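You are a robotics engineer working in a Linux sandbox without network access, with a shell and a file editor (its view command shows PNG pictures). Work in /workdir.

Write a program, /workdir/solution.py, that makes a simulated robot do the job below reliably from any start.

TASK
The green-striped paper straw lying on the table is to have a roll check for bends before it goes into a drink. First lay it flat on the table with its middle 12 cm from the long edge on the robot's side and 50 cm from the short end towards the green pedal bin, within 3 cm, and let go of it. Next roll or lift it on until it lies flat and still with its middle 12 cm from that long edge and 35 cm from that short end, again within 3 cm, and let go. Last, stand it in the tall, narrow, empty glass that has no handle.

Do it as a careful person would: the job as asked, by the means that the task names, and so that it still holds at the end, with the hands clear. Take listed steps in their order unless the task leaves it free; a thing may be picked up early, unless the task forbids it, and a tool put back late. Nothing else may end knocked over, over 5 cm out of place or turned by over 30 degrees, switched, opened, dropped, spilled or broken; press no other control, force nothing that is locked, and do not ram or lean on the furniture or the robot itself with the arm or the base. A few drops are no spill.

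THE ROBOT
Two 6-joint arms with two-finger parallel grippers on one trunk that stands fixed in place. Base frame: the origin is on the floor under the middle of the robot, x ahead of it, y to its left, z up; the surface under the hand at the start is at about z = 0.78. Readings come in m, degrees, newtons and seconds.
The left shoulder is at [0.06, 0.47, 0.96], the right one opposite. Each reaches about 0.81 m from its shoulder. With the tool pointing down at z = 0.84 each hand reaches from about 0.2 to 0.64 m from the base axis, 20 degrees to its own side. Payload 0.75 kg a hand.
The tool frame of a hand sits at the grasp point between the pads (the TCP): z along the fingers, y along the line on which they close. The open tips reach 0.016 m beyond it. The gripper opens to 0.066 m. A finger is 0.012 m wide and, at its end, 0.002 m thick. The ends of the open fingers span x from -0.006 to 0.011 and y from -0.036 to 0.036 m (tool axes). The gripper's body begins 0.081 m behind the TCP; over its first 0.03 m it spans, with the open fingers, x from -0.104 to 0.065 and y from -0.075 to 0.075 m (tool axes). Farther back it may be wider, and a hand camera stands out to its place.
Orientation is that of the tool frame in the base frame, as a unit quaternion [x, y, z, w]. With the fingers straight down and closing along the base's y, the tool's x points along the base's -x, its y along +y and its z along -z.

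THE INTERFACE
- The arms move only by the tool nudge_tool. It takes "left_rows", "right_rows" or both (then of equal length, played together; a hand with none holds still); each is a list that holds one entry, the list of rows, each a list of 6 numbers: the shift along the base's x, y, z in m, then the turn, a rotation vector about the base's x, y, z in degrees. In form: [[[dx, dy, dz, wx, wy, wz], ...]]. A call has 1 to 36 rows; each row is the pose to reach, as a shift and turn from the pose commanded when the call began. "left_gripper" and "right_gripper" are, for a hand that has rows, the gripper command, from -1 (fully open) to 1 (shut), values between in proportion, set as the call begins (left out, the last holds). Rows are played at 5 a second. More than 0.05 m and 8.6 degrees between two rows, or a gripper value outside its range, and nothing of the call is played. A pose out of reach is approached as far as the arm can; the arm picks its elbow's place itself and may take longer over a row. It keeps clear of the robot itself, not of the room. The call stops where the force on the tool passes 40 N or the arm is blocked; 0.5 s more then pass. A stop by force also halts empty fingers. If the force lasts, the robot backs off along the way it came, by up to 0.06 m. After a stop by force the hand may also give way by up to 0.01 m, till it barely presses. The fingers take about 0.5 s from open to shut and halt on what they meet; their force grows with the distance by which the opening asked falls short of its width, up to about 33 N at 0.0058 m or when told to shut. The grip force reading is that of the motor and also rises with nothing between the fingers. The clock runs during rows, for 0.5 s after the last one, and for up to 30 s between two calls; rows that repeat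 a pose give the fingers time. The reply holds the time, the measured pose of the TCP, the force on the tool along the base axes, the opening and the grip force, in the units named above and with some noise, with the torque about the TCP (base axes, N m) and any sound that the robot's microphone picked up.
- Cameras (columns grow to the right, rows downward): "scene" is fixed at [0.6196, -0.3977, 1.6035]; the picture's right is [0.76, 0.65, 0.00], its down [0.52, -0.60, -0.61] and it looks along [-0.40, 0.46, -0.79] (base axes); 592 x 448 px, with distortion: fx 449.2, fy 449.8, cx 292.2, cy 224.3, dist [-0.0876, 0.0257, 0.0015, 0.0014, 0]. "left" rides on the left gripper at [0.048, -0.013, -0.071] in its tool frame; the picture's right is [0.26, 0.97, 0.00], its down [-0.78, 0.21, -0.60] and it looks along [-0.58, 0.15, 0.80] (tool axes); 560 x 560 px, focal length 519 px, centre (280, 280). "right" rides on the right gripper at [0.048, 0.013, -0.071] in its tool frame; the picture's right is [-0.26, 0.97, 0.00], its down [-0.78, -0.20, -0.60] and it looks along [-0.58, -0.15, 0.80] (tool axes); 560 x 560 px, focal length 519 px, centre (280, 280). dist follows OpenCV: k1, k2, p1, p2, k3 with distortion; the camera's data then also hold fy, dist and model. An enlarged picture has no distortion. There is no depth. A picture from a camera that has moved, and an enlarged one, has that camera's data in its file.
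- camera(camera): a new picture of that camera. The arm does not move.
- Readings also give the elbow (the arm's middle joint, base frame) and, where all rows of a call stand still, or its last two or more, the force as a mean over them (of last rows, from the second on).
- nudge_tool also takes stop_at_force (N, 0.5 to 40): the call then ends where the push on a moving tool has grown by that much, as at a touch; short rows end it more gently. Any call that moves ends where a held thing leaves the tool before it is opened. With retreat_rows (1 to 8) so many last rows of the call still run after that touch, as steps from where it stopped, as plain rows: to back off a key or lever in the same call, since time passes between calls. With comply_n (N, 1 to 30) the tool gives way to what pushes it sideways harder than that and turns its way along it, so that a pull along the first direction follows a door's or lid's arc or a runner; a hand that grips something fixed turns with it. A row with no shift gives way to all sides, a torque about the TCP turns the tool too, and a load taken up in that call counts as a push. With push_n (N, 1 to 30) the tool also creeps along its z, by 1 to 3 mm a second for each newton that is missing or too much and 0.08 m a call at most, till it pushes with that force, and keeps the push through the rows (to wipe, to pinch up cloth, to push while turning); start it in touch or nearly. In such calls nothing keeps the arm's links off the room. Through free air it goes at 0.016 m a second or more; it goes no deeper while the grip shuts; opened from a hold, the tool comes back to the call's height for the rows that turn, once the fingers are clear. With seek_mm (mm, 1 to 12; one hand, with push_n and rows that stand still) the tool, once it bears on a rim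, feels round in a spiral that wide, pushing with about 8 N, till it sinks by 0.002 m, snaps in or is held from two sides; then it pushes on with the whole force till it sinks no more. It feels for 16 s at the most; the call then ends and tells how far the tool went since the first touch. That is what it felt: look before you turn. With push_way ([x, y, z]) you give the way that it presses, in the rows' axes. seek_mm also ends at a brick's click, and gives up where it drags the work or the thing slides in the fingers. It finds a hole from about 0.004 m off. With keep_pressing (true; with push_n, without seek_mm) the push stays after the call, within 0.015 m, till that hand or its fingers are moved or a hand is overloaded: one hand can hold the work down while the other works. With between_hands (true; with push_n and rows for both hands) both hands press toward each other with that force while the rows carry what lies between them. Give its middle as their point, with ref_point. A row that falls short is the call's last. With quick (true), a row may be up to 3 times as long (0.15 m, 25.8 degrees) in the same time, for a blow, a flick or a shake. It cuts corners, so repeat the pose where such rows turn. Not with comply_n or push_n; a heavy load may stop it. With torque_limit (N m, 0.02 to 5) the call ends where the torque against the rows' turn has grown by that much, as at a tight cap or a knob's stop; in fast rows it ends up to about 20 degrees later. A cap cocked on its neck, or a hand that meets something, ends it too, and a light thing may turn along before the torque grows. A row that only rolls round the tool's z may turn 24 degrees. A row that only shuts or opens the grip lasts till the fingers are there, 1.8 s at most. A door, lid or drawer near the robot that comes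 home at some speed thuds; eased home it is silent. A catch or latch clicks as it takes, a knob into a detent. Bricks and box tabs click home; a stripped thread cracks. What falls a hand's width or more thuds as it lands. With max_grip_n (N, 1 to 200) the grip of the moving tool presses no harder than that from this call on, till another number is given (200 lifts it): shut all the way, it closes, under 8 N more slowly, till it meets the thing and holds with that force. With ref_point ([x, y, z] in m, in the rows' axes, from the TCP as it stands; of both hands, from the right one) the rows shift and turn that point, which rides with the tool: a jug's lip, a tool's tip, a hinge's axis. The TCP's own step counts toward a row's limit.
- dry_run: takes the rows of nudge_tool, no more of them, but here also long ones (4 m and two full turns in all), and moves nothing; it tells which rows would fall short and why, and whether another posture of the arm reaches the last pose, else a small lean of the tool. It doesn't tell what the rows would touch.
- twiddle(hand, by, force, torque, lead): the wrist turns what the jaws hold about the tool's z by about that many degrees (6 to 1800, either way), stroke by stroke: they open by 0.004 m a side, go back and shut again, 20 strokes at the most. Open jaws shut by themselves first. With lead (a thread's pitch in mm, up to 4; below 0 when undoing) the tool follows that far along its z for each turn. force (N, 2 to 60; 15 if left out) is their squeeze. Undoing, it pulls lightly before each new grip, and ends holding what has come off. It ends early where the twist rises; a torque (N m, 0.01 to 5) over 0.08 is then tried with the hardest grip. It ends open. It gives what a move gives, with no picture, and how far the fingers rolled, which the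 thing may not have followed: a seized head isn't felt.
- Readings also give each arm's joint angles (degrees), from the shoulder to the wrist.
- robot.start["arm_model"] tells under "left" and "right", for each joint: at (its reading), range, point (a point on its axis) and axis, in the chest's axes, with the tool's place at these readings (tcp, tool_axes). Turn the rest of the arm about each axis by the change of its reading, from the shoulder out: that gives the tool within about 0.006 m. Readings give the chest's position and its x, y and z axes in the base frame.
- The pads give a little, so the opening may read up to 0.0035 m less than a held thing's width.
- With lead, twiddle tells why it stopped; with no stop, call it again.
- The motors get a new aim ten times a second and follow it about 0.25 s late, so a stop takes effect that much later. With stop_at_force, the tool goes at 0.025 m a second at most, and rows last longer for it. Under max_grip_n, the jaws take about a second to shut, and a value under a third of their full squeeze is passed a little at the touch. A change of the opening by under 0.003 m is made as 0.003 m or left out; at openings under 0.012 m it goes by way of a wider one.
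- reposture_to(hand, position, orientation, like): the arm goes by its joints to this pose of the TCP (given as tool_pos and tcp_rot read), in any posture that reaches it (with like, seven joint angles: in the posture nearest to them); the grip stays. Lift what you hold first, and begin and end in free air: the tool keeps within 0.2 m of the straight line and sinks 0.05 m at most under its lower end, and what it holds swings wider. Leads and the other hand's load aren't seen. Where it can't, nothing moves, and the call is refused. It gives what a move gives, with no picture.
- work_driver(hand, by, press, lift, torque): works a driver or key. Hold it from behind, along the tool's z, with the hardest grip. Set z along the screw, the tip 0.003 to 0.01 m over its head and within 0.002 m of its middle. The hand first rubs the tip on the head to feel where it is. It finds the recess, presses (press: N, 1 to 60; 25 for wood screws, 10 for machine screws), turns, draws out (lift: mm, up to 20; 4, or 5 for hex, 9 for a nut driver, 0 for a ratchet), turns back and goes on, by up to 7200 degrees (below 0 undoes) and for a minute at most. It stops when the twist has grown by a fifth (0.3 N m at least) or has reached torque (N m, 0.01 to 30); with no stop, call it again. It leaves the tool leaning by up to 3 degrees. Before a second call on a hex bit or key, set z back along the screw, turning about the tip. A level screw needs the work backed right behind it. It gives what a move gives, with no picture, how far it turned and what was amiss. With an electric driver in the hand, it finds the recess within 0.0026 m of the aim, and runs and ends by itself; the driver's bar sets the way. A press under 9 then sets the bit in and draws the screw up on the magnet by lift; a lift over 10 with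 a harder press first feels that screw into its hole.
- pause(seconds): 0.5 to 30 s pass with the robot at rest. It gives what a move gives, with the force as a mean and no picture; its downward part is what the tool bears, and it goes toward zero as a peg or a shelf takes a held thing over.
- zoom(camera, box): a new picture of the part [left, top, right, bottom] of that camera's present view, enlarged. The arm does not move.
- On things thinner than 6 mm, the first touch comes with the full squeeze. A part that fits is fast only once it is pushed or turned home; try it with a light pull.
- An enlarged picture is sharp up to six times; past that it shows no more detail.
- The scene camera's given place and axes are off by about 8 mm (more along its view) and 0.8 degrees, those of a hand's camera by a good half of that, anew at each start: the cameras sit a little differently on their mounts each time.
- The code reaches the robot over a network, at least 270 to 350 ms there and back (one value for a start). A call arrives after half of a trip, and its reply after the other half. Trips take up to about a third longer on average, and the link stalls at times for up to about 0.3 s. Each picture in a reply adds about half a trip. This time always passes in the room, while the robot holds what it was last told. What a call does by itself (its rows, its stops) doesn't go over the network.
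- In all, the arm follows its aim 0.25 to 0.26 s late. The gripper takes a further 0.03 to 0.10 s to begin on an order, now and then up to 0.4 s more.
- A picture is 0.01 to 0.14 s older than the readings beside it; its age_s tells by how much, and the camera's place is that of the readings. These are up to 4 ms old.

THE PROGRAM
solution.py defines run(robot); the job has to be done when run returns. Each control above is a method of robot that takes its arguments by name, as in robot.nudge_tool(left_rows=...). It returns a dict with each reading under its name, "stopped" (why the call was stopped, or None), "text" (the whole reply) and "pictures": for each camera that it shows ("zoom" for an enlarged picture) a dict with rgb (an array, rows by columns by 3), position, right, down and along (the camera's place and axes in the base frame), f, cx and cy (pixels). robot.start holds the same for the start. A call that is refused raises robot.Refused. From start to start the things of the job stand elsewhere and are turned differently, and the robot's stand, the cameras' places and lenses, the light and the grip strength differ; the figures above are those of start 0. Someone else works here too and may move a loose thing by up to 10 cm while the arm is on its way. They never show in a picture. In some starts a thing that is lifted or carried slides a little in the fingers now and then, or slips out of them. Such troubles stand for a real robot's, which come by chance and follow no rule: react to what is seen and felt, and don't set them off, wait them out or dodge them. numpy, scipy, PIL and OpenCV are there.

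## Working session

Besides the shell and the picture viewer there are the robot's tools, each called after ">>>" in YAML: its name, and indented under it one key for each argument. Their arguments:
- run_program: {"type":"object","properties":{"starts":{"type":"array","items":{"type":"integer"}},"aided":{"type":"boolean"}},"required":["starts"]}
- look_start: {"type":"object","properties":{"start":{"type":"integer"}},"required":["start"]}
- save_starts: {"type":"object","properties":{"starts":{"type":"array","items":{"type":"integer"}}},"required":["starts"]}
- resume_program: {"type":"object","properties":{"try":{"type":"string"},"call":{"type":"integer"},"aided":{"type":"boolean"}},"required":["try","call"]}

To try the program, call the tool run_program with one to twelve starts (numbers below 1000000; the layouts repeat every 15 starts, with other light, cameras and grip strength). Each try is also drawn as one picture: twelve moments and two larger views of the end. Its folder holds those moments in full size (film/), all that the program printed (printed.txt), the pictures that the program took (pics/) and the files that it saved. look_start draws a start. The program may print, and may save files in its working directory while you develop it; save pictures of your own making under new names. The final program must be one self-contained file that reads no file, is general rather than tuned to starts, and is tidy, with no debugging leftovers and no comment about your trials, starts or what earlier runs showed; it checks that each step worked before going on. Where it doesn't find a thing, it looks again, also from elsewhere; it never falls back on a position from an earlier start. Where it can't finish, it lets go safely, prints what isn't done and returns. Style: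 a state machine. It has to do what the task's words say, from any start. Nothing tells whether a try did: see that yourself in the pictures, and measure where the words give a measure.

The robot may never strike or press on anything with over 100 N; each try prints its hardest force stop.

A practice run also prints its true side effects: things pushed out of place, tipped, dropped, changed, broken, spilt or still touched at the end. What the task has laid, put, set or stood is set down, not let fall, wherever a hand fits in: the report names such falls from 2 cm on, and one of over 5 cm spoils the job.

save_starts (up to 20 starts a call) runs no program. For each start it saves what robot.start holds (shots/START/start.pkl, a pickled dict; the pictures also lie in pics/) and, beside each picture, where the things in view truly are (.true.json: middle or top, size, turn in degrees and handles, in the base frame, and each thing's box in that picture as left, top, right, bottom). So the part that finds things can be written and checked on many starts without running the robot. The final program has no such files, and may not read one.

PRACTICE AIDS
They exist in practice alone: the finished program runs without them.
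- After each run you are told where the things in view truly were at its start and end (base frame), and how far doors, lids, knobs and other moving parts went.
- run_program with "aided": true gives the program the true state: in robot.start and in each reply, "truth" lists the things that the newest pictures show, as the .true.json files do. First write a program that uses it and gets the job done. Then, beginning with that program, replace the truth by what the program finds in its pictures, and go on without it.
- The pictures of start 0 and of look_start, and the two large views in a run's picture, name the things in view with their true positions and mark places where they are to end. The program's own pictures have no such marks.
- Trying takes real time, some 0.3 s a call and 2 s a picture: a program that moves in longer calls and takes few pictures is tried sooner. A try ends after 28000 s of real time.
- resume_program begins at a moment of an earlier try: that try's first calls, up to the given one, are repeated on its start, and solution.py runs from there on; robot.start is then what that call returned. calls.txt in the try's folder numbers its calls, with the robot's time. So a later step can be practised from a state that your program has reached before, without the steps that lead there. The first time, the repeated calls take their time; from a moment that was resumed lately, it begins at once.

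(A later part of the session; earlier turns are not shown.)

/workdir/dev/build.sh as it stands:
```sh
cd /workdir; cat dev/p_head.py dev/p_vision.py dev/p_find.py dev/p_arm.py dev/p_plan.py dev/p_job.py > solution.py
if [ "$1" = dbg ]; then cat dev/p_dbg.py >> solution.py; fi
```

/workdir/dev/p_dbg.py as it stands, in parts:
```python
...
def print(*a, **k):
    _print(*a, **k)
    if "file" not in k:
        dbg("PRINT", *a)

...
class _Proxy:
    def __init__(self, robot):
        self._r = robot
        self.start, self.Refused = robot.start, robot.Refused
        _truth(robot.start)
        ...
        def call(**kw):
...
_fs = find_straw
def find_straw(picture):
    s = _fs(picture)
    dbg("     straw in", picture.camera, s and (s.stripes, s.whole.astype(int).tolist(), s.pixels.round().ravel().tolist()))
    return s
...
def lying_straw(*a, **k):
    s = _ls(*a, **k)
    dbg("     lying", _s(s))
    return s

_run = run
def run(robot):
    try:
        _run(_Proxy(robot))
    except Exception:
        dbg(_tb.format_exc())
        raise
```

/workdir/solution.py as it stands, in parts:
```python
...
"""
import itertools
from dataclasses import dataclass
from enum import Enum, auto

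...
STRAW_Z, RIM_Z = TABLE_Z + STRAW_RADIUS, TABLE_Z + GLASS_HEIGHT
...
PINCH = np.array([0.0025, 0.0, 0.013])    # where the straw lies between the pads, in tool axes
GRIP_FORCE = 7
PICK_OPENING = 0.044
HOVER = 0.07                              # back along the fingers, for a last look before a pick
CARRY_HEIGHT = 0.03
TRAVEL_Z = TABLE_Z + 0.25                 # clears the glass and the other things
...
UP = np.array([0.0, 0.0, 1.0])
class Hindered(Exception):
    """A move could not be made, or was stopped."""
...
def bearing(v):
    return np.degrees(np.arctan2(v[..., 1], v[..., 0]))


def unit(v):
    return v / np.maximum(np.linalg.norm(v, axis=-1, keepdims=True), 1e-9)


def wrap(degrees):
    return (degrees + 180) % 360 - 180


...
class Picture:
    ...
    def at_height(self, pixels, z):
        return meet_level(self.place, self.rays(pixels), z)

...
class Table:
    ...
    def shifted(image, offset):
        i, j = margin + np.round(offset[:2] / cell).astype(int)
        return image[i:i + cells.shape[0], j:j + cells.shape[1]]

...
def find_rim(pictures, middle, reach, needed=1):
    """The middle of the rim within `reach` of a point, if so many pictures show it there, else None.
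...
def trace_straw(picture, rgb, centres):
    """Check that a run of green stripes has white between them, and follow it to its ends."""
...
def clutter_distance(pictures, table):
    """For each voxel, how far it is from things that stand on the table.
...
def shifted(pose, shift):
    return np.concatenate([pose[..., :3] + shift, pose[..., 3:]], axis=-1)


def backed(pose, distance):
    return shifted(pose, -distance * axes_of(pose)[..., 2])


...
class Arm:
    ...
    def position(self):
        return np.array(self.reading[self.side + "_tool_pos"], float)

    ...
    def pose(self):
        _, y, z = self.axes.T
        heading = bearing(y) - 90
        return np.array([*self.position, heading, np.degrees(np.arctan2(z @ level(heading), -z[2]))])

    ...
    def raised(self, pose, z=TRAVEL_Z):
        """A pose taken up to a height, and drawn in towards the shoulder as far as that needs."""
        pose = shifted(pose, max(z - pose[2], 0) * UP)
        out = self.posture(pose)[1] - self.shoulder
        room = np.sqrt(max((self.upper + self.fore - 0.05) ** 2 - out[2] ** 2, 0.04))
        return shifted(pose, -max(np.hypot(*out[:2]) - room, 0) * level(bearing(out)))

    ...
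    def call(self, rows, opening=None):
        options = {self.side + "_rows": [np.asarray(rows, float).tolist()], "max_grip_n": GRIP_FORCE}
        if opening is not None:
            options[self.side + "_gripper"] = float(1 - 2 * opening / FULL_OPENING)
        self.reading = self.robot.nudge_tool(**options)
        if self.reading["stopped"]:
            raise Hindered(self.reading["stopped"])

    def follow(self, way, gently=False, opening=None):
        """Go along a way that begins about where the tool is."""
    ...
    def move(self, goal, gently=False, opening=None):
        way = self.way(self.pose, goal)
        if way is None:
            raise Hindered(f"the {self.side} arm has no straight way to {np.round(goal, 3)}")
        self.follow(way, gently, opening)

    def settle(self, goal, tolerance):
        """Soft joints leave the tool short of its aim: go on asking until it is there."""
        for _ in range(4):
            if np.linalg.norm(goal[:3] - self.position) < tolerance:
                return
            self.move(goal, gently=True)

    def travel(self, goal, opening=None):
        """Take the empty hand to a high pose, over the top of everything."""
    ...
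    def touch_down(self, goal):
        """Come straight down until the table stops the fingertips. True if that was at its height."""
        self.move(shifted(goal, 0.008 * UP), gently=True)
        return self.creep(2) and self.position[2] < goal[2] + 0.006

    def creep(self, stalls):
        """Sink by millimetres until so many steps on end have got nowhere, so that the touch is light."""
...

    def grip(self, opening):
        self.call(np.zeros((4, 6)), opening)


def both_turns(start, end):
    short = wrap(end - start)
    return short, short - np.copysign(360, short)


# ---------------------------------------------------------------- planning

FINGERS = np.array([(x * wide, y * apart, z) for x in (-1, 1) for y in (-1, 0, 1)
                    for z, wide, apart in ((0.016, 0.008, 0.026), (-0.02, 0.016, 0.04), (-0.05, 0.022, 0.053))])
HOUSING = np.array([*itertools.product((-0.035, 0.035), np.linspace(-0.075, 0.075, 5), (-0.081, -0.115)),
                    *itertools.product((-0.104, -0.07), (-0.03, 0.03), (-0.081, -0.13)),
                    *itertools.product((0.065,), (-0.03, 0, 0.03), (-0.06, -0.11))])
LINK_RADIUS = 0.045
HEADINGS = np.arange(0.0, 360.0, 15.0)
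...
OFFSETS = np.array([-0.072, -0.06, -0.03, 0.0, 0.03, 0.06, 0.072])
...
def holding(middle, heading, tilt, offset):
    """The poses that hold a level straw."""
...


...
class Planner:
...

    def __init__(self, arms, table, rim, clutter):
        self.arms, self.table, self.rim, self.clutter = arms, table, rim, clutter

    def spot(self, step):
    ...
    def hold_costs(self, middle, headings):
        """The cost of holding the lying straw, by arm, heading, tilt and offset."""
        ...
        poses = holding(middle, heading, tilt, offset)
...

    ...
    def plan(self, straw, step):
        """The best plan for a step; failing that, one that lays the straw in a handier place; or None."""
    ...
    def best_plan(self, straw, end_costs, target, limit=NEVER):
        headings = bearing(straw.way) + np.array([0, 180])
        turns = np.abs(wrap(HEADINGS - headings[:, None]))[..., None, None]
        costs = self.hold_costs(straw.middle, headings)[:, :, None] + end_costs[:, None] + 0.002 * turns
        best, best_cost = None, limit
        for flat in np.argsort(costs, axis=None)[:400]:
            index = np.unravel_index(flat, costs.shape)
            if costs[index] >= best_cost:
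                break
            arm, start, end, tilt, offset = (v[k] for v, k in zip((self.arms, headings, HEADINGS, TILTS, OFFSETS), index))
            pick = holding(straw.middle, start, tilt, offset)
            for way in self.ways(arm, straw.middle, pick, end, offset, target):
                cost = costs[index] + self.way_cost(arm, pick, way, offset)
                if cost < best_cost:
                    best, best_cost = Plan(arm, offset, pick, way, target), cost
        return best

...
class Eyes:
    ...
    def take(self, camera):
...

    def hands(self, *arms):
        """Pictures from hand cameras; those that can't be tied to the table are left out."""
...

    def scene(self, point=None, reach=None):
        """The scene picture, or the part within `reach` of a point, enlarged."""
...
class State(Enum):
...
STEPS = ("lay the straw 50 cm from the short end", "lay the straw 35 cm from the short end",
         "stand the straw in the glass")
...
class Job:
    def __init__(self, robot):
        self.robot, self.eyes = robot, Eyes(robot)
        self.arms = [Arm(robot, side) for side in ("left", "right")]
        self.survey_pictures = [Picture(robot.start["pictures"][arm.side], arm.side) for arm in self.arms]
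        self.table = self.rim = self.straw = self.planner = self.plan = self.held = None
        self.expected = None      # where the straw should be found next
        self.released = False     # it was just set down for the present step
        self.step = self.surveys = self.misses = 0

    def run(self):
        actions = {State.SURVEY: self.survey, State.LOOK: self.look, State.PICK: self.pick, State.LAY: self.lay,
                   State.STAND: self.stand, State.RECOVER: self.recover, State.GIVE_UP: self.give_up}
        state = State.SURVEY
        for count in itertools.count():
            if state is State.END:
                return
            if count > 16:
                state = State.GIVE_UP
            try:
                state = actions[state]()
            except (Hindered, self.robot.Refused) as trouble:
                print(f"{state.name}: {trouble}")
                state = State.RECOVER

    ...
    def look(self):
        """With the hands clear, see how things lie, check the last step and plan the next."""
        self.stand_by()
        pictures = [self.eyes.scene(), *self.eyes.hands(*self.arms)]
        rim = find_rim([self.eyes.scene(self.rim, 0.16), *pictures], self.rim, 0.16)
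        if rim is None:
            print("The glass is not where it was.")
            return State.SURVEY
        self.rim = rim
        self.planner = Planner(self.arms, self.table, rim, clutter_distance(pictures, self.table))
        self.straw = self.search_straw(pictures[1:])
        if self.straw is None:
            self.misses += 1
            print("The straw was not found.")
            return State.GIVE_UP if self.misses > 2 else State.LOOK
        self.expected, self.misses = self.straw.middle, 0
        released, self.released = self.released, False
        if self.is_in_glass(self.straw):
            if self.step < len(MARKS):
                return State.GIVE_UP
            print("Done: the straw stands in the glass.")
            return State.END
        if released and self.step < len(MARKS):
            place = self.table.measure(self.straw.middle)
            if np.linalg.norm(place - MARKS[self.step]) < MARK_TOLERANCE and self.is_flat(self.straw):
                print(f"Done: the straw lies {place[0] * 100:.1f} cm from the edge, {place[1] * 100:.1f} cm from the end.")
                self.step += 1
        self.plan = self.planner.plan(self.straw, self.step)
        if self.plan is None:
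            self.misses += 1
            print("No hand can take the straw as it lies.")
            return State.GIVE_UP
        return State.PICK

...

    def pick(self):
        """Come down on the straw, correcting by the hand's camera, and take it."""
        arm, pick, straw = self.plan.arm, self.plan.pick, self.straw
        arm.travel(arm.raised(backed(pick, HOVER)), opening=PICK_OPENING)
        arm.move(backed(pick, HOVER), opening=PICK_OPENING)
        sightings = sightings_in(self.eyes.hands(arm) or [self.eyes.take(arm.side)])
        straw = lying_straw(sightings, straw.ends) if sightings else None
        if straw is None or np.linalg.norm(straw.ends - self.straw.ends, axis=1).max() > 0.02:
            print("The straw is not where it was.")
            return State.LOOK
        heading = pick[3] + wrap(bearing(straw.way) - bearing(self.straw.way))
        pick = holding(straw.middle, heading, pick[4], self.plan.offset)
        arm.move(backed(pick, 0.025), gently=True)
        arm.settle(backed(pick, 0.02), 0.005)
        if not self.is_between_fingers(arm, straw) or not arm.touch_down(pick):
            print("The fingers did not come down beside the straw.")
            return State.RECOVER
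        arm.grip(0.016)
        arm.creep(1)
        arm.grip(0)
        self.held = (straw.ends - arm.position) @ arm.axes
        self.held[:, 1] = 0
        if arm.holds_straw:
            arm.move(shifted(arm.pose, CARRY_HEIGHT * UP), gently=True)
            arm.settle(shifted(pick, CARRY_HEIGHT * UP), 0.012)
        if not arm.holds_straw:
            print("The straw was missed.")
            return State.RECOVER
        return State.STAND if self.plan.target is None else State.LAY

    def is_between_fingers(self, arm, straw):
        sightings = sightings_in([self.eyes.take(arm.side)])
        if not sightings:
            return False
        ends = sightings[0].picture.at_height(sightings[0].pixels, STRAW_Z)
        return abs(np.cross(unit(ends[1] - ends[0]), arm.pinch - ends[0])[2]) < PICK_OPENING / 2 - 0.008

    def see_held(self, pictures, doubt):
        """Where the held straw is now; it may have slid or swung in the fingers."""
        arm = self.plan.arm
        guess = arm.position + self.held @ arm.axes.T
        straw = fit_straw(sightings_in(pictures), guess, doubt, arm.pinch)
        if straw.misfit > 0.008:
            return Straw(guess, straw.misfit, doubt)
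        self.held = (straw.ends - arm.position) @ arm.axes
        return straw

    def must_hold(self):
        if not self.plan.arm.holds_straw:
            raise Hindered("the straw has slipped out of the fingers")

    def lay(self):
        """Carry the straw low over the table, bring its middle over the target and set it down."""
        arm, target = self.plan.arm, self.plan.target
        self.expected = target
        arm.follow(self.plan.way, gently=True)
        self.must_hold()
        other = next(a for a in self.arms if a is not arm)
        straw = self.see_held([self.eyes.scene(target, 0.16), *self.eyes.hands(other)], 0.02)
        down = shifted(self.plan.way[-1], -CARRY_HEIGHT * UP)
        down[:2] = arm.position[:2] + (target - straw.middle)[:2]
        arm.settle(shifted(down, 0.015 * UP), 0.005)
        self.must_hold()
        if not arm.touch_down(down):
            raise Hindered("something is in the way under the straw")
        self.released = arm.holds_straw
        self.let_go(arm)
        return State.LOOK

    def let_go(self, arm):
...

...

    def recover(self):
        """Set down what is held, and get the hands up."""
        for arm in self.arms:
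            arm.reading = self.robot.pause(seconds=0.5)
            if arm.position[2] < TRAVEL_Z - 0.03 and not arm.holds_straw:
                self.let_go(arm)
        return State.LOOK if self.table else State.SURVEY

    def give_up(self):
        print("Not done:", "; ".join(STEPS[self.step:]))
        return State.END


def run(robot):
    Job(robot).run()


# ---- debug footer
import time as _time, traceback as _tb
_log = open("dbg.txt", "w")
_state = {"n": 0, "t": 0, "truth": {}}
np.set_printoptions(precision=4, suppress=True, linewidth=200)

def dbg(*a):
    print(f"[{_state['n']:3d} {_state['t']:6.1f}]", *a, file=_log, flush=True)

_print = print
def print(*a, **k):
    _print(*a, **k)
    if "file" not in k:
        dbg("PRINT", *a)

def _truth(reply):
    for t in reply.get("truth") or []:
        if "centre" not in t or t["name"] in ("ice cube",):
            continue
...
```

```bash
cd /workdir && cat dev/p_find.py
```

```text
# ---------------------------------------------------------------- the table's edges

def find_edge(pictures, grains, inwards):
    """The table's edge with the table towards bearing `inwards`, as (normal, offset), or None.

    The top ends where the pictures stop agreeing on its grain; a step in colour there pins it down.
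    """
    def slope(image, degrees):
        way = level(degrees)
        return way[0] * np.gradient(image, axis=0) + way[1] * np.gradient(image, axis=1)

    along = np.array([slope(g, inwards + 90) * (g != 0) for g in grains])
    views = (along != 0).sum(axis=0)
    power = (along ** 2).sum(axis=0)
    agreed = (along.sum(axis=0) ** 2 - power) / np.maximum(views - 1, 1)
    steps = 0
    for picture, seen in zip(pictures, along != 0):
        change = slope(picture.from_above(np.log(picture.rgb + 8), TABLE_CELLS, CELL)[0], inwards)
        tint = change - change.mean(axis=2, keepdims=True)
        strength = np.abs(change.mean(axis=2)) + 4 * np.linalg.norm(tint, axis=2)
        steps = steps + strength / (strength + 0.08) * (cv2.dilate(seen.astype(np.uint8), np.ones((5, 5))) > 0)
    shared = cv2.dilate((views > 1).astype(np.uint8), np.ones((15, 15))) > 0
    best, edge = 0.015, None
    for normal in level(inwards + np.arange(-8, 8.1, 0.25)):
        depth = TABLE_CELLS[shared] @ normal
        bins = np.round((depth - depth.min()) / CELL).astype(int)
        step, looks, common, total = (np.bincount(bins, m[shared]) for m in (steps, views, agreed, power))
        top = np.clip(common / (total + 3), 0, 0.35)
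        onset = np.convolve(top, np.r_[np.ones(10), np.zeros(3), -np.ones(10)] / 10, "same")
        step /= np.convolve(looks, np.ones(9) / 9, "same") + 60
        score = (step - np.convolve(step, np.ones(21) / 21, "same")).clip(0) * onset.clip(0)
        if score.max() > best:
            best, edge = score.max(), (normal, depth.min() + CELL * score.argmax())
    return edge


class Table:
    """The table's top, measured from the near long edge and from the short end on the robot's right."""

    def __init__(self, long_edge, short_end):
        self.normals = np.array([long_edge[0], short_end[0]])
        self.offsets = np.array([long_edge[1], short_end[1]])

    def point(self, from_edge, from_end):
        return np.append(np.linalg.solve(self.normals[:, :2], self.offsets + [from_edge, from_end]), STRAW_Z)

    def measure(self, points):
        return points @ self.normals.T - self.offsets


# ---------------------------------------------------------------- the glass

def rim_evidence(picture, cells, cell):
    """For each cell at rim height, how much of a thin dark ring of the rim's size is seen around it."""
    light, seen = picture.from_above(np.log(picture.rgb.mean(axis=2) + 8), cells, cell)
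    light = blur(light, 0.001 / cell)
    margin = int((GLASS_RADIUS + 0.006) / cell)
    light, seen = np.pad(light, margin, mode="edge"), np.pad(seen, margin)

    def shifted(image, offset):
        i, j = margin + np.round(offset[:2] / cell).astype(int)
        return image[i:i + cells.shape[0], j:j + cells.shape[1]]

    total = 0
    for way in level(np.arange(0, 360, 10)):
        inner, ring, outer = (shifted(light, (GLASS_RADIUS - 0.0005 + d) * way) for d in (-0.0035, 0, 0.0035))
        total = total + np.clip((np.minimum(inner, outer) - ring) / 0.12, 0, 1) * shifted(seen, GLASS_RADIUS * way)
    return total / 36


def find_rim(pictures, middle, reach, needed=1):
    """The middle of the rim within `reach` of a point, if so many pictures show it there, else None.

    The ring is sought at the tall glass's height and width, so pictures from two sides agree on no
    other vessel.
    """
    cell = 0.001
    cells = grid(middle[:2] - reach, middle[:2] + reach, cell, RIM_Z)
    maps = [rim_evidence(picture, cells, cell) for picture in pictures]
    votes = blur(sum(cv2.dilate(m, np.ones((9, 9))) ** 2 for m in maps), 2)
    i, j = np.unravel_index(votes.argmax(), votes.shape)
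    near = np.s_[max(i - 12, 0):i + 13, max(j - 12, 0):j + 13]
    places, rays = [], []
    for picture, evidence in zip(pictures, maps):
        if evidence[near].max() > 0.45:
            places.append(picture.place)
            rays.append(unit(cells[near].reshape(-1, 3)[evidence[near].argmax()] - picture.place))
    return nearest_to_rays(places, rays, cells[i, j], [1, 1, 0.003]) if len(rays) >= needed else None


# ---------------------------------------------------------------- the straw

@dataclass
class Sighting:
    """The straw in one picture: the pixels at which it ends, and whether each is a true end."""
    picture: Picture
    pixels: np.ndarray
    whole: np.ndarray
    stripes: int


def stripe_chain(centres, first, second):
    """The evenly spaced run of stripes through two neighbouring ones; it bridges short gaps."""
    chain = [first, second]
    for _ in range(2):
        pitch = np.linalg.norm(centres[chain[-1]] - centres[chain[-2]])
        while True:
            way = unit(centres[chain[-1]] - centres[chain[max(-len(chain), -8)]])
            offset = centres - centres[chain[-1]]
            ahead, aside = offset @ way / pitch, np.abs(offset @ [-way[1], way[0]]) / pitch
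            fits = np.flatnonzero((ahead > 0.5) & (ahead < (5 if len(chain) > 3 else 1.5)) & (aside < 0.3))
            if not len(fits):
                break
            chain.append(fits[np.argmin(ahead[fits])])
            if 0.7 < ahead[chain[-1]] < 1.4:
                pitch *= (1 + ahead[chain[-1]]) / 2
        chain.reverse()
    return chain


def trace_straw(picture, rgb, centres):
    """Check that a run of green stripes has white between them, and follow it to its ends."""
    gaps = np.linalg.norm(np.diff(centres, axis=0), axis=1)
    regular = np.abs(np.log(gaps[1:] / gaps[:-1])) < 0.25
    stripe, between = (sample(rgb, p[None])[0] for p in (centres, (centres[1:] + centres[:-1]) / 2))
    white = (between[:, 0] > 1.25 * np.maximum(stripe[1:, 0], stripe[:-1, 0])) & (between.min(1) > 0.65 * between.max(1))
    if regular.sum() < 3 or regular.mean() < 0.5 or white.mean() < 0.65:
        return None
    vx, vy, *middle = cv2.fitLine(centres.astype(np.float32), cv2.DIST_HUBER, 0, 0.01, 0.01).ravel()
    pixels, whole = [], []
    for run, spaces, whites in ((centres, gaps, between), (centres[::-1], gaps[::-1], between[::-1])):
        way = np.array([vx, vy]) * np.sign((run[0] - middle) @ [vx, vy])
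        pitch = np.median(spaces[:3])
        trail = middle + ((run[0] - middle) @ way + np.linspace(0, 1.6, 17)[:, None] * pitch) * way
        colours = sample(rgb, trail[None])[0]
        paper = np.median(whites[:3].mean(axis=1))
        behind = colours[-4:].mean()
        on_straw = (greenness(colours) > 0.5 * greenness(colours[0])) | (colours.mean(axis=1) > (paper + behind) / 2)
        pixels.append(trail[max(np.flatnonzero(on_straw[:11]), default=0)])
        whole.append(picture.contains(trail[-1]) and behind > 0.25 * paper)
    return Sighting(picture, np.array(pixels), np.array(whole), len(centres))


def greenness(rgb):
    return (rgb[..., 1] - np.maximum(rgb[..., 0], rgb[..., 2])) / (rgb.mean(axis=-1) + 25)


def find_straw(picture):
    """The longest green-and-white striped line in a picture, or None."""
    rgb = blur(picture.rgb, 0.8)
    light = rgb.mean(axis=2) > 60
    if light.any():
        rgb = rgb * (rgb[light].mean() / np.median(rgb[light], axis=0)) ** 0.5
    rgb = rgb.astype(np.float32)
    green = greenness(rgb)
    best = None
    for threshold in (0.07, 0.13, 0.22):
        _, _, stats, centres = cv2.connectedComponentsWithStats((green > threshold).astype(np.uint8), connectivity=4)
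        area = stats[:, cv2.CC_STAT_AREA]
        centres, area = centres[(area > 3) & (area < 3000)], area[(area > 3) & (area < 3000)]
        used = set()
        for first in np.argsort(-area)[:300] if len(area) > 4 else ():
            distance = np.linalg.norm(centres - centres[first], axis=1)
            second = np.argsort(distance)[1]
            if first in used or distance[second] > 4 * np.sqrt(area[first]):
                continue
            chain = stripe_chain(centres, first, second)
            seen = trace_straw(picture, rgb, centres[chain]) if len(chain) > 4 else None
            if seen:
                used.update(chain)
                best = seen if best is None or seen.stripes > best.stripes else best
    return best


@dataclass
class Straw:
    ends: np.ndarray
    misfit: float = 0.0
    doubt: float = 0.0

    @property
    def middle(self):
        return self.ends.mean(axis=0)

    @property
    def way(self):
        return unit(self.ends[1] - self.ends[0])


def fit_straw(sightings, guess, doubt, pinch=None):
    """The straw that best explains the sightings, given a guess at its ends and a point it is held by."""
    rays = [s.picture.rays(s.pixels) for s in sightings]

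    def errors(ends):
        middle, way = ends.mean(axis=0), unit(ends[1] - ends[0])
        aside, beyond = [], []
        for seen, ray in zip(sightings, rays):
            start, slant = seen.picture.place - middle, ray @ way
            along = (start @ way - (ray @ start) * slant) / (1 - slant ** 2 + 1e-6)
            over = (along * np.sign(along - along.mean()) - STRAW_LENGTH / 2) * np.sqrt(1 - slant ** 2 + 1e-6) / 0.003
            aside.append(unit(np.cross(ray, way)) @ start / 0.002)
            beyond.append(np.where(over > 0, over, seen.whole * over / np.sqrt(1 + over ** 2 / 9)))
        return np.ravel(aside), np.ravel(beyond)

    def misfit(flat):
        ends = flat.reshape(2, 3)
        span = ends[1] - ends[0]
        held = [] if pinch is None else np.cross(pinch - ends[0], unit(span)) / 0.004
        return np.concatenate([*errors(ends), held, ((ends - guess) / doubt).ravel(),
                               [(np.linalg.norm(span) - STRAW_LENGTH) / 0.001]])

    fit = least_squares(misfit, np.ravel(guess), x_scale=0.01)
    ends = fit.x.reshape(2, 3)
    aside, beyond = errors(ends)
    spread = np.sqrt(np.diag(np.linalg.inv(fit.jac.T @ fit.jac)).max())
    return Straw(ends, max(np.abs(aside).max(initial=0) * 0.002, beyond.max(initial=0) * 0.003), spread)


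def lying_straw(sightings, guess=None):
    """The straw on the understanding that it lies flat on the table."""
    doubt = 0.02
    if guess is None:
        best = max(sightings, key=lambda s: s.stripes)
        order = np.argsort(~best.whole)
        start, towards = best.picture.at_height(best.pixels[order], STRAW_Z)
        guess, doubt = np.array([start, start + STRAW_LENGTH * unit(towards - start)]), 0.1
    return fit_straw(sightings, guess, [doubt, doubt, 0.0005])


# ---------------------------------------------------------------- other things on the table

VOXEL = 0.01
CLUTTER_LOW, CLUTTER_HIGH = np.array([0.15, -0.6, TABLE_Z]), np.array([0.85, 0.65, TABLE_Z + 0.3])


def clutter_distance(pictures, table):
    """For each voxel, how far it is from things that stand on the table.

    A voxel may be filled if some picture shows a colour there that isn't the table's, and none
    looks through it at the table. Dark parts, such as the arms, tell nothing either way.
    """
    voxels = np.stack([grid(CLUTTER_LOW, CLUTTER_HIGH, VOXEL, z)
                       for z in np.arange(CLUTTER_LOW[2], CLUTTER_HIGH[2], VOXEL)], axis=2)
    flat = voxels.reshape(len(voxels), -1, 3)
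    strip = np.array([[table.point(u, v) for u in np.arange(0.02, 0.26, 0.02)] for v in np.arange(0.05, 0.9, 0.02)])
    filled, empty = np.zeros((2, *flat.shape[:2]), bool)
    for picture in pictures:
        colour = np.log(blur(picture.rgb, 1.0) + 8)
        on_strip = picture.project(strip)
        plain = sample(colour, on_strip)[picture.contains(on_strip)]
        if len(plain) < 20:
            continue
        colour -= np.median(plain[plain.mean(axis=1) >= np.median(plain.mean(axis=1))], axis=0)
        light, tint = colour.mean(axis=2), np.ptp(colour, axis=2)
        disc = np.ones((int(0.011 / picture.pixel_size(strip.mean(axis=(0, 1)))) | 1,) * 2)
        foreign = cv2.morphologyEx(((tint > 0.35) | (light > 0.35)).astype(np.uint8), cv2.MORPH_OPEN, disc)
        foreign = cv2.dilate(foreign, disc).astype(np.float32)
        pixels = picture.project(flat)
        below = meet_level(picture.place, (flat - picture.place).reshape(-1, 3), TABLE_Z).reshape(flat.shape)
        tells = picture.contains(pixels) & (table.measure(below).min(axis=-1) > 0.015)
        marked = sample(foreign, pixels) > 0
        filled |= tells & marked
        empty |= tells & ~marked & (sample(light, pixels) > -0.8)
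    heights = voxels[..., 2] - TABLE_Z
    things = (filled & ~empty).reshape(heights.shape) & (heights > 0.025) & (heights < 0.185)
    things = np.logical_or.accumulate(things[..., ::-1], axis=2)[..., ::-1]
    return distance_transform_edt(~things) * VOXEL if things.any() else np.ones(things.shape)
```

```bash
cd /workdir && cat dev/p_vision.py; cat dev/summ.py; grep -n "straw in\|== \|camera" runs/008_start2/dbg.txt | sed -n 1,200p | grep -n -A4 "== pick" | head -40; ls runs/008_start2/pics | head -70 | tr '\n' ' '
```

```text
# ---------------------------------------------------------------- pictures

class Picture:
    """A picture with its camera. `place` and `axes` start as read and may be corrected later."""

    def __init__(self, data, camera):
        self.camera = camera
        self.rgb = np.asarray(data["rgb"], np.float32)
        self.size = np.array(self.rgb.shape[1::-1])
        self.read_place = self.place = np.array(data["position"], float)
        axes = np.array([data["right"], data["down"], data["along"]], float).T
        self.read_axes = self.axes = Rotation.from_matrix(axes).as_matrix()
        self.lens = np.array([[data["f"], 0, data["cx"]], [0, data.get("fy", data["f"]), data["cy"]], [0, 0, 1]])
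        self.dist = np.array(data.get("dist", np.zeros(5)), float)

    def project(self, points):
        local = (np.asarray(points, float) - self.place) @ self.axes
        x, y = np.moveaxis(local[..., :2] / np.maximum(local[..., 2:], 1e-4), -1, 0)
        k1, k2, p1, p2, k3 = self.dist
        r = np.minimum(x * x + y * y, 2)
        radial = 1 + r * (k1 + r * (k2 + r * k3))
        bent = np.stack([x * radial + 2 * p1 * x * y + p2 * (r + 2 * x * x),
                         y * radial + 2 * p2 * x * y + p1 * (r + 2 * y * y)], axis=-1)
        return bent * np.diag(self.lens)[:2] + self.lens[:2, 2]

    def contains(self, pixels, margin=1):
        return np.all((pixels >= margin) & (pixels <= self.size - 1 - margin), axis=-1)

    def rays(self, pixels):
        flat = cv2.undistortPoints(np.asarray(pixels, float).reshape(-1, 1, 2), self.lens, self.dist)[:, 0]
        return unit(np.column_stack([flat, np.ones(len(flat))]) @ self.axes.T)

    def at_height(self, pixels, z):
        return meet_level(self.place, self.rays(pixels), z)

    def pixel_size(self, point):
        return np.linalg.norm(point - self.place) / self.lens[0, 0]

    def from_above(self, image, cells, cell):
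        """`image` (this picture's size) resampled on a level grid, and where the grid is in view."""
        pixels = self.project(cells)
        seen = self.contains(pixels)
        middle = cells[seen].mean(axis=0) if seen.any() else cells[0, 0]
        return sample(blur(image, max(0.3, 0.5 * cell / self.pixel_size(middle))), pixels), seen


def sample(image, pixels):
    pixels = np.clip(pixels, -1e4, 1e4).astype(np.float32)
    return cv2.remap(image, pixels[..., 0], pixels[..., 1], cv2.INTER_LINEAR, borderMode=cv2.BORDER_REPLICATE)


def meet_level(origin, rays, z):
    return origin + rays * (z - origin[2]) / np.minimum(rays[:, 2:], -1e-3)


def grid(low, high, cell, z):
    x, y = np.meshgrid(np.arange(low[0], high[0], cell), np.arange(low[1], high[1], cell), indexing="ij")
    return np.stack([x, y, np.full_like(x, z)], axis=-1)


def nearest_to_rays(origins, rays, guess, doubt):
    """The point where the rays meet, drawn weakly to a guess that is good to `doubt` metres."""
    weight = np.eye(3) / np.square(doubt)
    total = weight @ guess
    for origin, ray in zip(origins, rays):
        across = (np.eye(3) - np.outer(ray, ray)) / 0.002 ** 2
        weight, total = weight + across, total + across @ origin
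    return np.linalg.solve(weight, total)


# ---------------------------------------------------------------- camera calibration on the table's grain

CELL = 0.0015
TABLE_CELLS = grid((0.12, -0.65), (0.75, 0.55), CELL, TABLE_Z)


def grain(picture):
    """The table's fine texture seen from above, free of lighting; zero where it isn't seen."""
    light, seen = picture.from_above(np.log(picture.rgb.mean(axis=2) + 8), TABLE_CELLS, CELL)
    detail = blur(light, 1.0) - blur(light, 3.5)
    detail /= np.sqrt(blur(detail * detail, 5) + 0.004 ** 2)
    return detail * (seen & (light > np.log(45)))


def match_grain(first, second, reach, half=20):
    """Pairs of table points that show the same texture in two grain maps."""
    padded, pairs = np.pad(second, reach), []
    for i, j in itertools.product(range(half, first.shape[0] - half, half), range(half, first.shape[1] - half, half)):
        window = np.s_[i - half:i + half, j - half:j + half]
        if np.mean(first[window] != 0) < 0.9 or np.mean(second[window] != 0) < 0.7:
            continue
        fit = cv2.matchTemplate(padded[i - half:i + half + 2 * reach, j - half:j + half + 2 * reach],
                                first[window], cv2.TM_CCORR_NORMED)
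        _, best, _, (col, row) = cv2.minMaxLoc(fit)
        if best < 0.3 or not (0 < row < 2 * reach and 0 < col < 2 * reach):
            continue
        sides = np.array([fit[row - 1:row + 2:2, col], fit[row, col - 1:col + 2:2]])
        fine = 0.5 * (sides[:, 0] - sides[:, 1]) / np.minimum(sides.sum(axis=1) - 2 * best, -1e-6)
        fit[max(row - 4, 0):row + 5, max(col - 4, 0):col + 5] = 0
        if fit.max() < 0.85 * best:
            pairs.append([[i, j], np.array([i + row, j + col]) - reach + fine])
    if len(pairs) < 6:
        return None
    pairs = np.array(pairs, np.float32).transpose(1, 0, 2).copy()
    agree = cv2.estimateAffine2D(*pairs, ransacReprojThreshold=1.5 + reach / 15)[1].ravel() > 0
    if agree.sum() < 6:
        return None
    return TABLE_CELLS[0, 0] + CELL * np.pad(pairs[:, agree], ((0, 0), (0, 0), (0, 1)))


def corrected(picture, error, mount):
    """The camera's place and axes for six errors, each in units of its usual size, and a mount's offset."""
    scene = picture.camera == "scene"
    turn = Rotation.from_rotvec(error[3:] * (0.6 if scene else 2.5), degrees=True).as_matrix()
    axes = turn @ picture.read_axes
    if scene:
        return picture.read_place + axes @ (error[:3] * [0.005, 0.005, 0.01]), axes
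    tcp = picture.read_place + picture.read_axes[:, 2] * CAMERA_TO_TCP + error[:3] * 0.003
    return tcp - axes[:, 2] * CAMERA_TO_TCP + axes @ mount * 0.003, axes


def calibrate(pictures, known=None):
    """Correct the cameras so that they agree on the grain, among themselves and with a known grain map.

    Returns the pictures that could be tied in.
    """
    errors, ties = np.zeros(6 * len(pictures) + 6), []

    def on_table(cameras, k, points):
        return points if k is None else meet_level(cameras[k][0], points @ cameras[k][1].T, TABLE_Z)

    def cameras_for(errors):
        *own, mounts = errors.reshape(-1, 6)
        return [corrected(p, error, mounts[:3] if p.camera == "left" else mounts[3:]) for p, error in zip(pictures, own)]

    def misfit(errors):
        cameras = cameras_for(errors)
        gaps = np.concatenate([(on_table(cameras, *a) - on_table(cameras, *b))[:, :2].ravel() for a, b in ties]) / 0.001
        return np.concatenate([errors, gaps / (1 + gaps ** 2) ** 0.25])

    for reach in (45, 10):
        maps = [(k, grain(picture)) for k, picture in enumerate(pictures)] + [(None, known)] * (known is not None)
        ties = []
        for (a, first), (b, second) in itertools.combinations(maps, 2):
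            points = match_grain(first, second, reach)
            if points is not None:
                ties.append([(k, p if k is None else (p - pictures[k].place) @ pictures[k].axes)
                             for k, p in zip((a, b), points)])
        errors = least_squares(misfit, errors).x if ties else 0 * errors
        for picture, camera in zip(pictures, cameras_for(errors)):
            picture.place, picture.axes = camera
    tied = {k for tie in ties for k, _ in tie}
    return [picture for k, picture in enumerate(pictures) if k in tied]


import sys,glob,re,os
sys.path.insert(0,'/workdir/dev')
import numpy as np
from util import truth
for d in sorted(glob.glob(f'/workdir/runs/{int(sys.argv[1]):03d}_*'),key=lambda d:int(d.split('start')[1].split('_')[0])):
    s=int(d.split('start')[1].split('_')[0]); T=truth(s); ex,ey=T['edge']
    out=[];last=None;state=''
    if not os.path.exists(d+'/dbg.txt'): continue
    for l in open(d+'/dbg.txt'):
        m=re.match(r'\[ *(\d+) +([\d.]+)\] (.*)',l)
        if not m: out.append(l.rstrip()[:150]); continue
        n,t,x=m.groups()
        if 'TRUTH straw' in x: last=(int(n),eval(x[x.index('['):x.index(']')+1]))
        elif 'TRUTH' in x and int(n)>0: out.append(f'#{n} {x.strip()[6:70]}')
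        elif x.startswith('== '):
            if state=='lay' and last: out.append(f'(true {100*(last[1][0]-ex):.1f},{100*(last[1][1]-ey):.1f} z{last[1][2]} age{int(n)-last[0]})')
            state=x.split()[1]; out.append(state[:3].upper()+n)
        elif x.startswith('PRINT'): out.append('"'+x[6:].replace('Done: the straw ','').replace(' cm from the edge','').replace(' cm from the end.','')[:90]+'"')
        elif x.startswith('-- plan') and 'off' in x:
            p=x.split(); pk=[float(v) for v in re.search(r'pick \[(.*?)\]',x).group(1).split()]
            out.append(f'{p[2][0]}/{p[4]}/{pk[4]:.0f}')
    print(f's{s} L{s%15}:',' '.join(out))
17:32:[ 21   32.1] == pick step 0
18-35:[ 24   47.1]    camera {'camera': 'left'}
19-36:[ 24   47.1]      straw in left (16, [1, 0], [188.0, 296.0, 277.0, -25.0])
20-39:[ 26   49.3]    camera {'camera': 'left'}
21-40:[ 26   49.3]      straw in left (17, [0, 1], [307.0, -11.0, 172.0, 396.0])
--
32:67:[ 43   76.5] == pick step 0
33-70:[ 46   81.6]    camera {'camera': 'left'}
34-71:[ 46   81.6]      straw in left (16, [0, 1], [286.0, -21.0, 193.0, 301.0])
35-74:[ 48   83.8]    camera {'camera': 'left'}
36-75:[ 48   83.8]      straw in left (18, [1, 0], [175.0, 403.0, 322.0, -37.0])
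--
51:125:[ 73  115.4] == pick step 1
52-128:[ 76  124.5]    camera {'camera': 'right'}
53-129:[ 76  124.5]      straw in right (9, [0, 1], [284.0, -17.0, 330.0, 213.0])
54-132:[ 78  126.7]    camera {'camera': 'right'}
55-133:[ 78  126.7]      straw in right (11, [0, 1], [254.0, -32.0, 339.0, 312.0])
--
68:168:[ 98  159.9] == pick step 1
69-171:[101  165.5]    camera {'camera': 'right'}
70-172:[101  165.5]      straw in right (9, [0, 1], [280.0, -13.0, 326.0, 215.0])
71-176:[104  168.7]    camera {'camera': 'right'}
72-177:[104  168.7]      straw in right (11, [0, 1], [241.0, -4.0, 331.0, 322.0])
--
85:213:[124  201.3] == pick step 1
86-216:[127  207.0]    camera {'camera': 'right'}
87-217:[127  207.0]      straw in right (9, [0, 1], [278.0, -12.0, 326.0, 216.0])
88-220:[129  209.2]    camera {'camera': 'right'}
89-221:[129  209.2]      straw in right (11, [0, 1], [258.0, -24.0, 341.0, 318.0])
--
104:275:[156  244.2] == pick step 2
105-278:[159  252.9]    camera {'camera': 'right'}
106-279:[159  252.9]      straw in right None
107-281:[159  252.9] == look step 2
108-284:[162  258.4]    camera {'camera': 'scene'}
--
116:296:[167  263.0] == pick step 2
117-299:[170  268.0]    camera {'camera': 'right'}
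118-300:[170  268.0]      straw in right None
119-302:[170  268.0] == look step 2
000_left.json 000_left.png 000_right.json 000_right.png 000_scene.json 000_scene.png 006_left.json 006_left.png 009_left.json 009_left.png 013_right.json 013_right.png 015_right.json 015_right.png 018_right.json 018_right.png 021_scene.json 021_scene.png 022_scene.json 022_scene.png 023_left.json 023_left.png 024_right.json 024_right.png 025_zoom.json 025_zoom.png 026_zoom.json 026_zoom.png 030_left.json 030_left.png 032_left.json 032_left.png 047_scene.json 047_scene.png 048_left.json 048_left.png 049_right.json 049_right.png 050_zoom.json 050_zoom.png 051_zoom.json 051_zoom.png 056_left.json 056_left.png 058_left.json 058_left.png 069_zoom.json 069_zoom.png 071_right.json 071_right.png 084_scene.json 084_scene.png 085_left.json 085_left.png 086_right.json 086_right.png 087_zoom.json 087_zoom.png 088_zoom.json 088_zoom.png 092_right.json 092_right.png 094_right.json 094_right.png 109_scene.json 109_scene.png 110_left.json 110_left.png 111_right.json 111_right.png 
```

```bash
cd /workdir && ls runs/008_start2/pics/*right.png | tail -8; python -c "
from PIL import Image
import glob
fs=sorted(glob.glob('runs/008_start2/pics/*right.png'))
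a=[f for f in fs if '092_' in f or '094_' in f]+fs[-3:-2]+fs[-1:]
print(a)
W=Image.new('RGB',(400*len(a),400))
for i,f in enumerate(a): W.paste(Image.open(f).resize((400,400)),(400*i,0))
W.save('/tmp/m.png')"
```

```text
runs/008_start2/pics/376_right.png
runs/008_start2/pics/381_right.png
runs/008_start2/pics/386_right.png
runs/008_start2/pics/391_right.png
runs/008_start2/pics/396_right.png
runs/008_start2/pics/401_right.png
runs/008_start2/pics/406_right.png
runs/008_start2/pics/411_right.png
['runs/008_start2/pics/092_right.png', 'runs/008_start2/pics/094_right.png', 'runs/008_start2/pics/401_right.png', 'runs/008_start2/pics/411_right.png']
```

View /tmp/m.png

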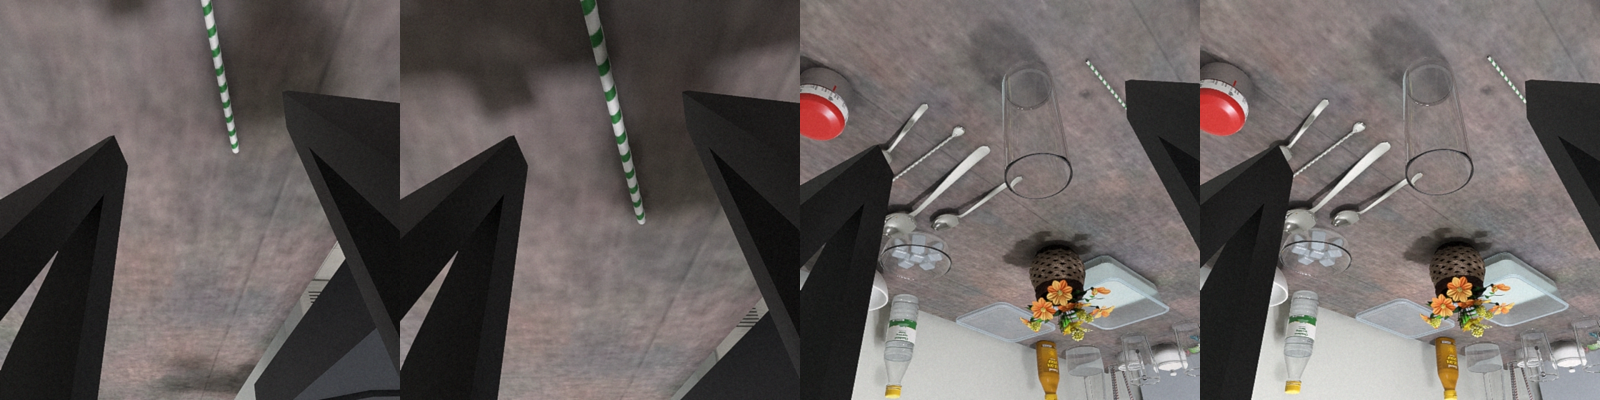

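```bash
cd /workdir && grep -n "camera\|zoom" runs/008_start2/calls.txt | sed -n '30,50p'; ls runs/008_start2/pics/*right.png | sed -n 12,30p | tr '\n' ' '
```

```text
90:90 150.0 s camera
91:91 150.6 s camera
92:92 151.4 s camera
93:93 152.1 s zoom
94:94 152.9 s zoom
96:96 155.9 s camera
101:101 165.8 s camera
104:104 169.1 s camera
116:116 191.4 s camera
117:117 191.9 s camera
118:118 192.6 s camera
119:119 193.4 s zoom
120:120 194.2 s zoom
122:122 197.3 s camera
127:127 207.3 s camera
129:129 209.5 s camera
138:138 225.9 s zoom
139:139 226.4 s camera
152:152 244.6 s camera
153:153 245.1 s camera
154:154 245.9 s camera
runs/008_start2/pics/121_right.png runs/008_start2/pics/125_right.png runs/008_start2/pics/141_right.png runs/008_start2/pics/151_right.png runs/008_start2/pics/153_right.png runs/008_start2/pics/180_right.png runs/008_start2/pics/185_right.png runs/008_start2/pics/191_right.png runs/008_start2/pics/197_right.png runs/008_start2/pics/203_right.png runs/008_start2/pics/208_right.png runs/008_start2/pics/213_right.png runs/008_start2/pics/218_right.png runs/008_start2/pics/223_right.png runs/008_start2/pics/229_right.png runs/008_start2/pics/234_right.png runs/008_start2/pics/240_right.png runs/008_start2/pics/245_right.png runs/008_start2/pics/250_right.png 
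```

```bash
cd /workdir && python -c "
from PIL import Image
a=['runs/008_start2/pics/%d_right.png'%k for k in (191,197,203)]
W=Image.new('RGB',(450*len(a),450))
for i,f in enumerate(a): W.paste(Image.open(f).resize((450,450)),(450*i,0))
W.save('/tmp/m.png')"; grep "plan" runs/008_start2/dbg.txt | sed -n 6p
```

```text
[156  244.2] -- plan right off -0.072 pick [  0.3268  -0.084    0.7953  90.4999 -10.    ] end [  0.3994  -0.2966   1.1502 105.      80.    ] target None rim [ 0.3962 -0.2846  0.9295] marks [ 0.324 -0.012  0.783] [ 0.324 -0.162  0.783] cpu 0.2
```

View /tmp/m.png

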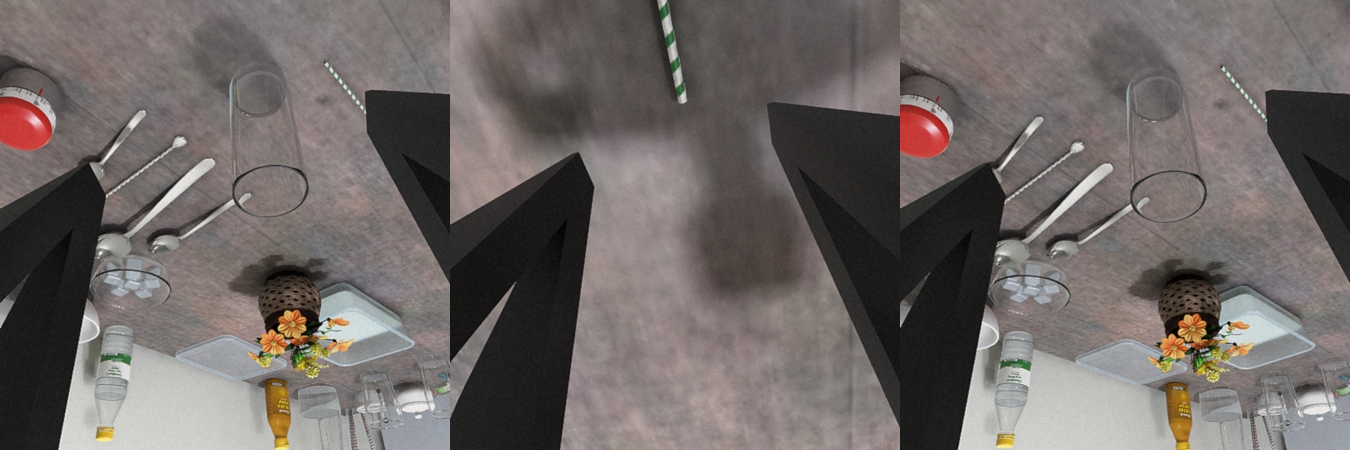

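```bash
cd /workdir && python - <<'EOF'
import re
def sub(path, old, new, count=1):
    s = open(path).read()
    assert s.count(old) >= 1, (path, old)
    open(path, "w").write(s.replace(old, new) if count == 0 else s.replace(old, new, count))

H, A, F, P, J = (f"dev/p_{n}.py" for n in ("head", "arm", "find", "plan", "job"))
sub(H, "GRIP_FORCE = 7\nPICK_OPENING = 0.044\n", "PICK_OPENING, NEAR_OPENING = 0.044, 0.013\nHOLD_OPENING = 0.0041                     # so far under the straw's width, the pads press with a few newtons\n")
sub(H, "import itertools\n", "import itertools\nfrom collections import Counter\n")

sub(A, '''    @property
    def holds_straw(self):
        return 0.0025 < self.reading[self.side + "_gripper_width"] < 0.009
''', '''    @property
    def opening(self):
        return self.reading[self.side + "_gripper_width"]

    @property
    def holds_straw(self):
        return 0.002 < self.opening < 0.008 and self.reading[self.side + "_grip_force"] > 0.6
''')
sub(A, ', "max_grip_n": GRIP_FORCE}', '}')
sub(A, '''    def grip(self, opening):
        self.call(np.zeros((4, 6)), opening)
''', '''    def grip(self, opening):
        self.call(np.zeros((2, 6)), opening)

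    def grip_lightly(self):
        """Close to just under the straw's width; shutting, even with a force limit, would crush it.

        Narrow openings are reached in steps of 2 mm, counted from twice the opening before. Where no
        step suits, a stroke that stays clear of the straw shifts the steps.
        """
        for _ in range(6):
            self.grip(NEAR_OPENING)
            miss = (2 * self.opening - HOLD_OPENING + 0.001) % 0.002 - 0.001
            if abs(miss) < 0.0005:
                break
            self.grip(0.008)
        self.grip(HOLD_OPENING + miss)
''')

sub(F, "def trace_straw(picture, rgb, centres):", "def trace_straw(picture, rgb, centres, least):")
sub(F, "if regular.sum() < 3 or", "if regular.sum() < least - 2 or")
sub(F, '''def find_straw(picture):
    """The longest green-and-white striped line in a picture, or None."""''', '''def find_straw(picture, least=5):
    """The longest green-and-white striped line in a picture, if it has at least so many stripes, or None."""''')
sub(F, "if len(area) > 4 else ():", "if len(area) >= least else ():")
sub(F, "seen = trace_straw(picture, rgb, centres[chain]) if len(chain) > 4 else None", "seen = trace_straw(picture, rgb, centres[chain], least) if len(chain) >= least else None")

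sub(P, '''    def __init__(self, arms, table, rim, clutter):
        self.arms, self.table, self.rim, self.clutter = arms, table, rim, clutter
''', '''    def __init__(self, arms, table, rim, clutter, tried):
        self.arms, self.table, self.rim, self.clutter = arms, table, rim, clutter
        self.tried = tried    # how often each (side, offset) has been used in vain
''')
sub(P, '''        costs = self.hold_costs(straw.middle, headings)[:, :, None] + end_costs[:, None] + 0.002 * turns
''', '''        costs = self.hold_costs(straw.middle, headings)[:, :, None] + end_costs[:, None] + 0.002 * turns
        tried = np.array([[self.tried[arm.side, offset] for offset in OFFSETS] for arm in self.arms])
        costs += 0.3 * tried[:, None, None, None] ** 2
''')

s = open(J).read()
a, b = s.index("    def pick(self):"), s.index("    def see_held(")
s = s[:a] + '''    def pick(self):
        """Come down on the straw, correcting by the hand's camera, and take it."""
        arm, pick = self.plan.arm, self.plan.pick
        self.tried[arm.side, self.plan.offset] += 1
        arm.travel(arm.raised(backed(pick, HOVER)), opening=PICK_OPENING)
        arm.move(backed(pick, HOVER), opening=PICK_OPENING)
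        self.check_glass()
        straw = self.see_below(arm)
        pick = holding(straw.middle, pick[3] + wrap(bearing(straw.way) - bearing(self.straw.way)), pick[4], self.plan.offset)
        arm.move(backed(pick, 0.025), gently=True)
        arm.settle(backed(pick, 0.02), 0.005)
        if not self.is_between_fingers(arm) or not arm.touch_down(pick):
            raise Hindered("the fingers did not come down beside the straw")
        arm.grip(NEAR_OPENING)
        arm.creep(1)
        arm.grip_lightly()
        self.held = (straw.ends - arm.position) @ arm.axes
        self.held[:, 1] = 0
        arm.move(shifted(arm.pose, CARRY_HEIGHT * UP), gently=True)
        arm.settle(shifted(pick, CARRY_HEIGHT * UP), 0.012)
        self.must_hold()
        return State.STAND if self.plan.target is None else State.LAY

    def see_below(self, arm):
        """The straw as the hand's camera sees it from close above; it must still lie as planned for."""
        picture = (self.eyes.hands(arm) or [self.eyes.take(arm.side)])[0]
        seen = find_straw(picture, least=3)
        straw = seen and lying_straw([seen], self.straw.ends)
        if not straw or np.linalg.norm(straw.ends - self.straw.ends, axis=1).max() > 0.02:
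            raise Hindered("the straw is not where it was")
        return straw

    def is_between_fingers(self, arm):
        seen = find_straw(self.eyes.take(arm.side), least=3)
        if seen is None:
            return False
        ends = seen.picture.at_height(seen.pixels, STRAW_Z)
        return abs(np.cross(unit(ends[1] - ends[0]), arm.pinch - ends[0])[2]) < PICK_OPENING / 2 - 0.008

    def check_glass(self):
        """The plan keeps clear of the glass only as long as nobody moves it."""
        rim = find_rim([self.eyes.scene(self.rim, 0.16)], self.rim, 0.12)
        if rim is not None and np.linalg.norm(rim - self.rim) > 0.02:
            raise Hindered("the glass has been moved")

''' + s[b:]
a, b = s.index("    def recover(self):"), s.index("def run(robot):")
s = s[:a] + '''    def recover(self):
        """Set down what is held, and get the hands off the table."""
        for arm in self.arms:
            arm.reading = self.robot.pause(seconds=0.5)
            if self.plan and arm is self.plan.arm and arm.holds_straw:
                self.take_back(arm)
            if arm.position[2] < TRAVEL_Z - 0.03 and self.plan and arm is self.plan.arm:
                self.let_go(arm)
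        return State.LOOK if self.table else State.SURVEY

    def take_back(self, arm):
        """Carry the straw back the way it came, down to the table."""
        way = self.plan.way
        apart = np.linalg.norm(way[:, :3] - arm.position, axis=1) + 0.002 * np.abs(wrap(way - arm.pose)[:, 3:]).sum(axis=1)
        if self.plan.target is None and apart[-1] < 0.25 and abs(way[-1, 4] - arm.pose[4]) < 25:
            arm.move(np.array([*arm.position[:2], way[-1, 2] + 0.01, *arm.pose[3:]]), gently=True)
            apart[-1] = 0
        way = way[apart.argmin()::-1]
        if len(way) > 1:
            arm.move(way[0], gently=True)
            arm.follow(way, gently=True)
        arm.touch_down(shifted(arm.pose, (self.plan.pick[2] - arm.position[2]) * UP))
        self.expected = self.straw.middle

    def give_up(self):
        print("Not done:", "; ".join(STEPS[self.step:]))
        for action in (self.recover, self.stand_by):
            try:
                action()
            except (Hindered, self.robot.Refused) as trouble:
                print(f"The hands could not be cleared: {trouble}")
        return State.END


''' + s[b:]
open(J, "w").write(s)
sub(J, "        self.step = self.surveys = self.misses = 0\n", "        self.tried = Counter()    # the grips used so far for the present step\n        self.step = self.surveys = self.misses = 0\n")
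sub(J, "clutter_distance(pictures, self.table))", "clutter_distance(pictures, self.table), self.tried)")
sub(J, "                self.step += 1\n", "                self.step += 1\n                self.tried.clear()\n")
sub(J, "count > 16", "count > 40")
sub(J, '''        arm, target = self.plan.arm, self.plan.target
        self.expected = target
''', '''        arm, target = self.plan.arm, self.plan.target
        self.check_glass()
        self.expected = target
''')
sub(J, "        self.released = arm.holds_straw\n", "        self.released = True\n")
sub(J, 'raise Hindered("the straw has slipped out of the fingers")', 'raise Hindered("the straw is not in the fingers")')
sub("dev/p_dbg.py", "def find_straw(picture):\n    s = _fs(picture)", "def find_straw(picture, **k):\n    s = _fs(picture, **k)")
EOF
sh dev/build.sh dbg; python -c "import ast;ast.parse(open('solution.py').read())"
```

```text
(no output)
```

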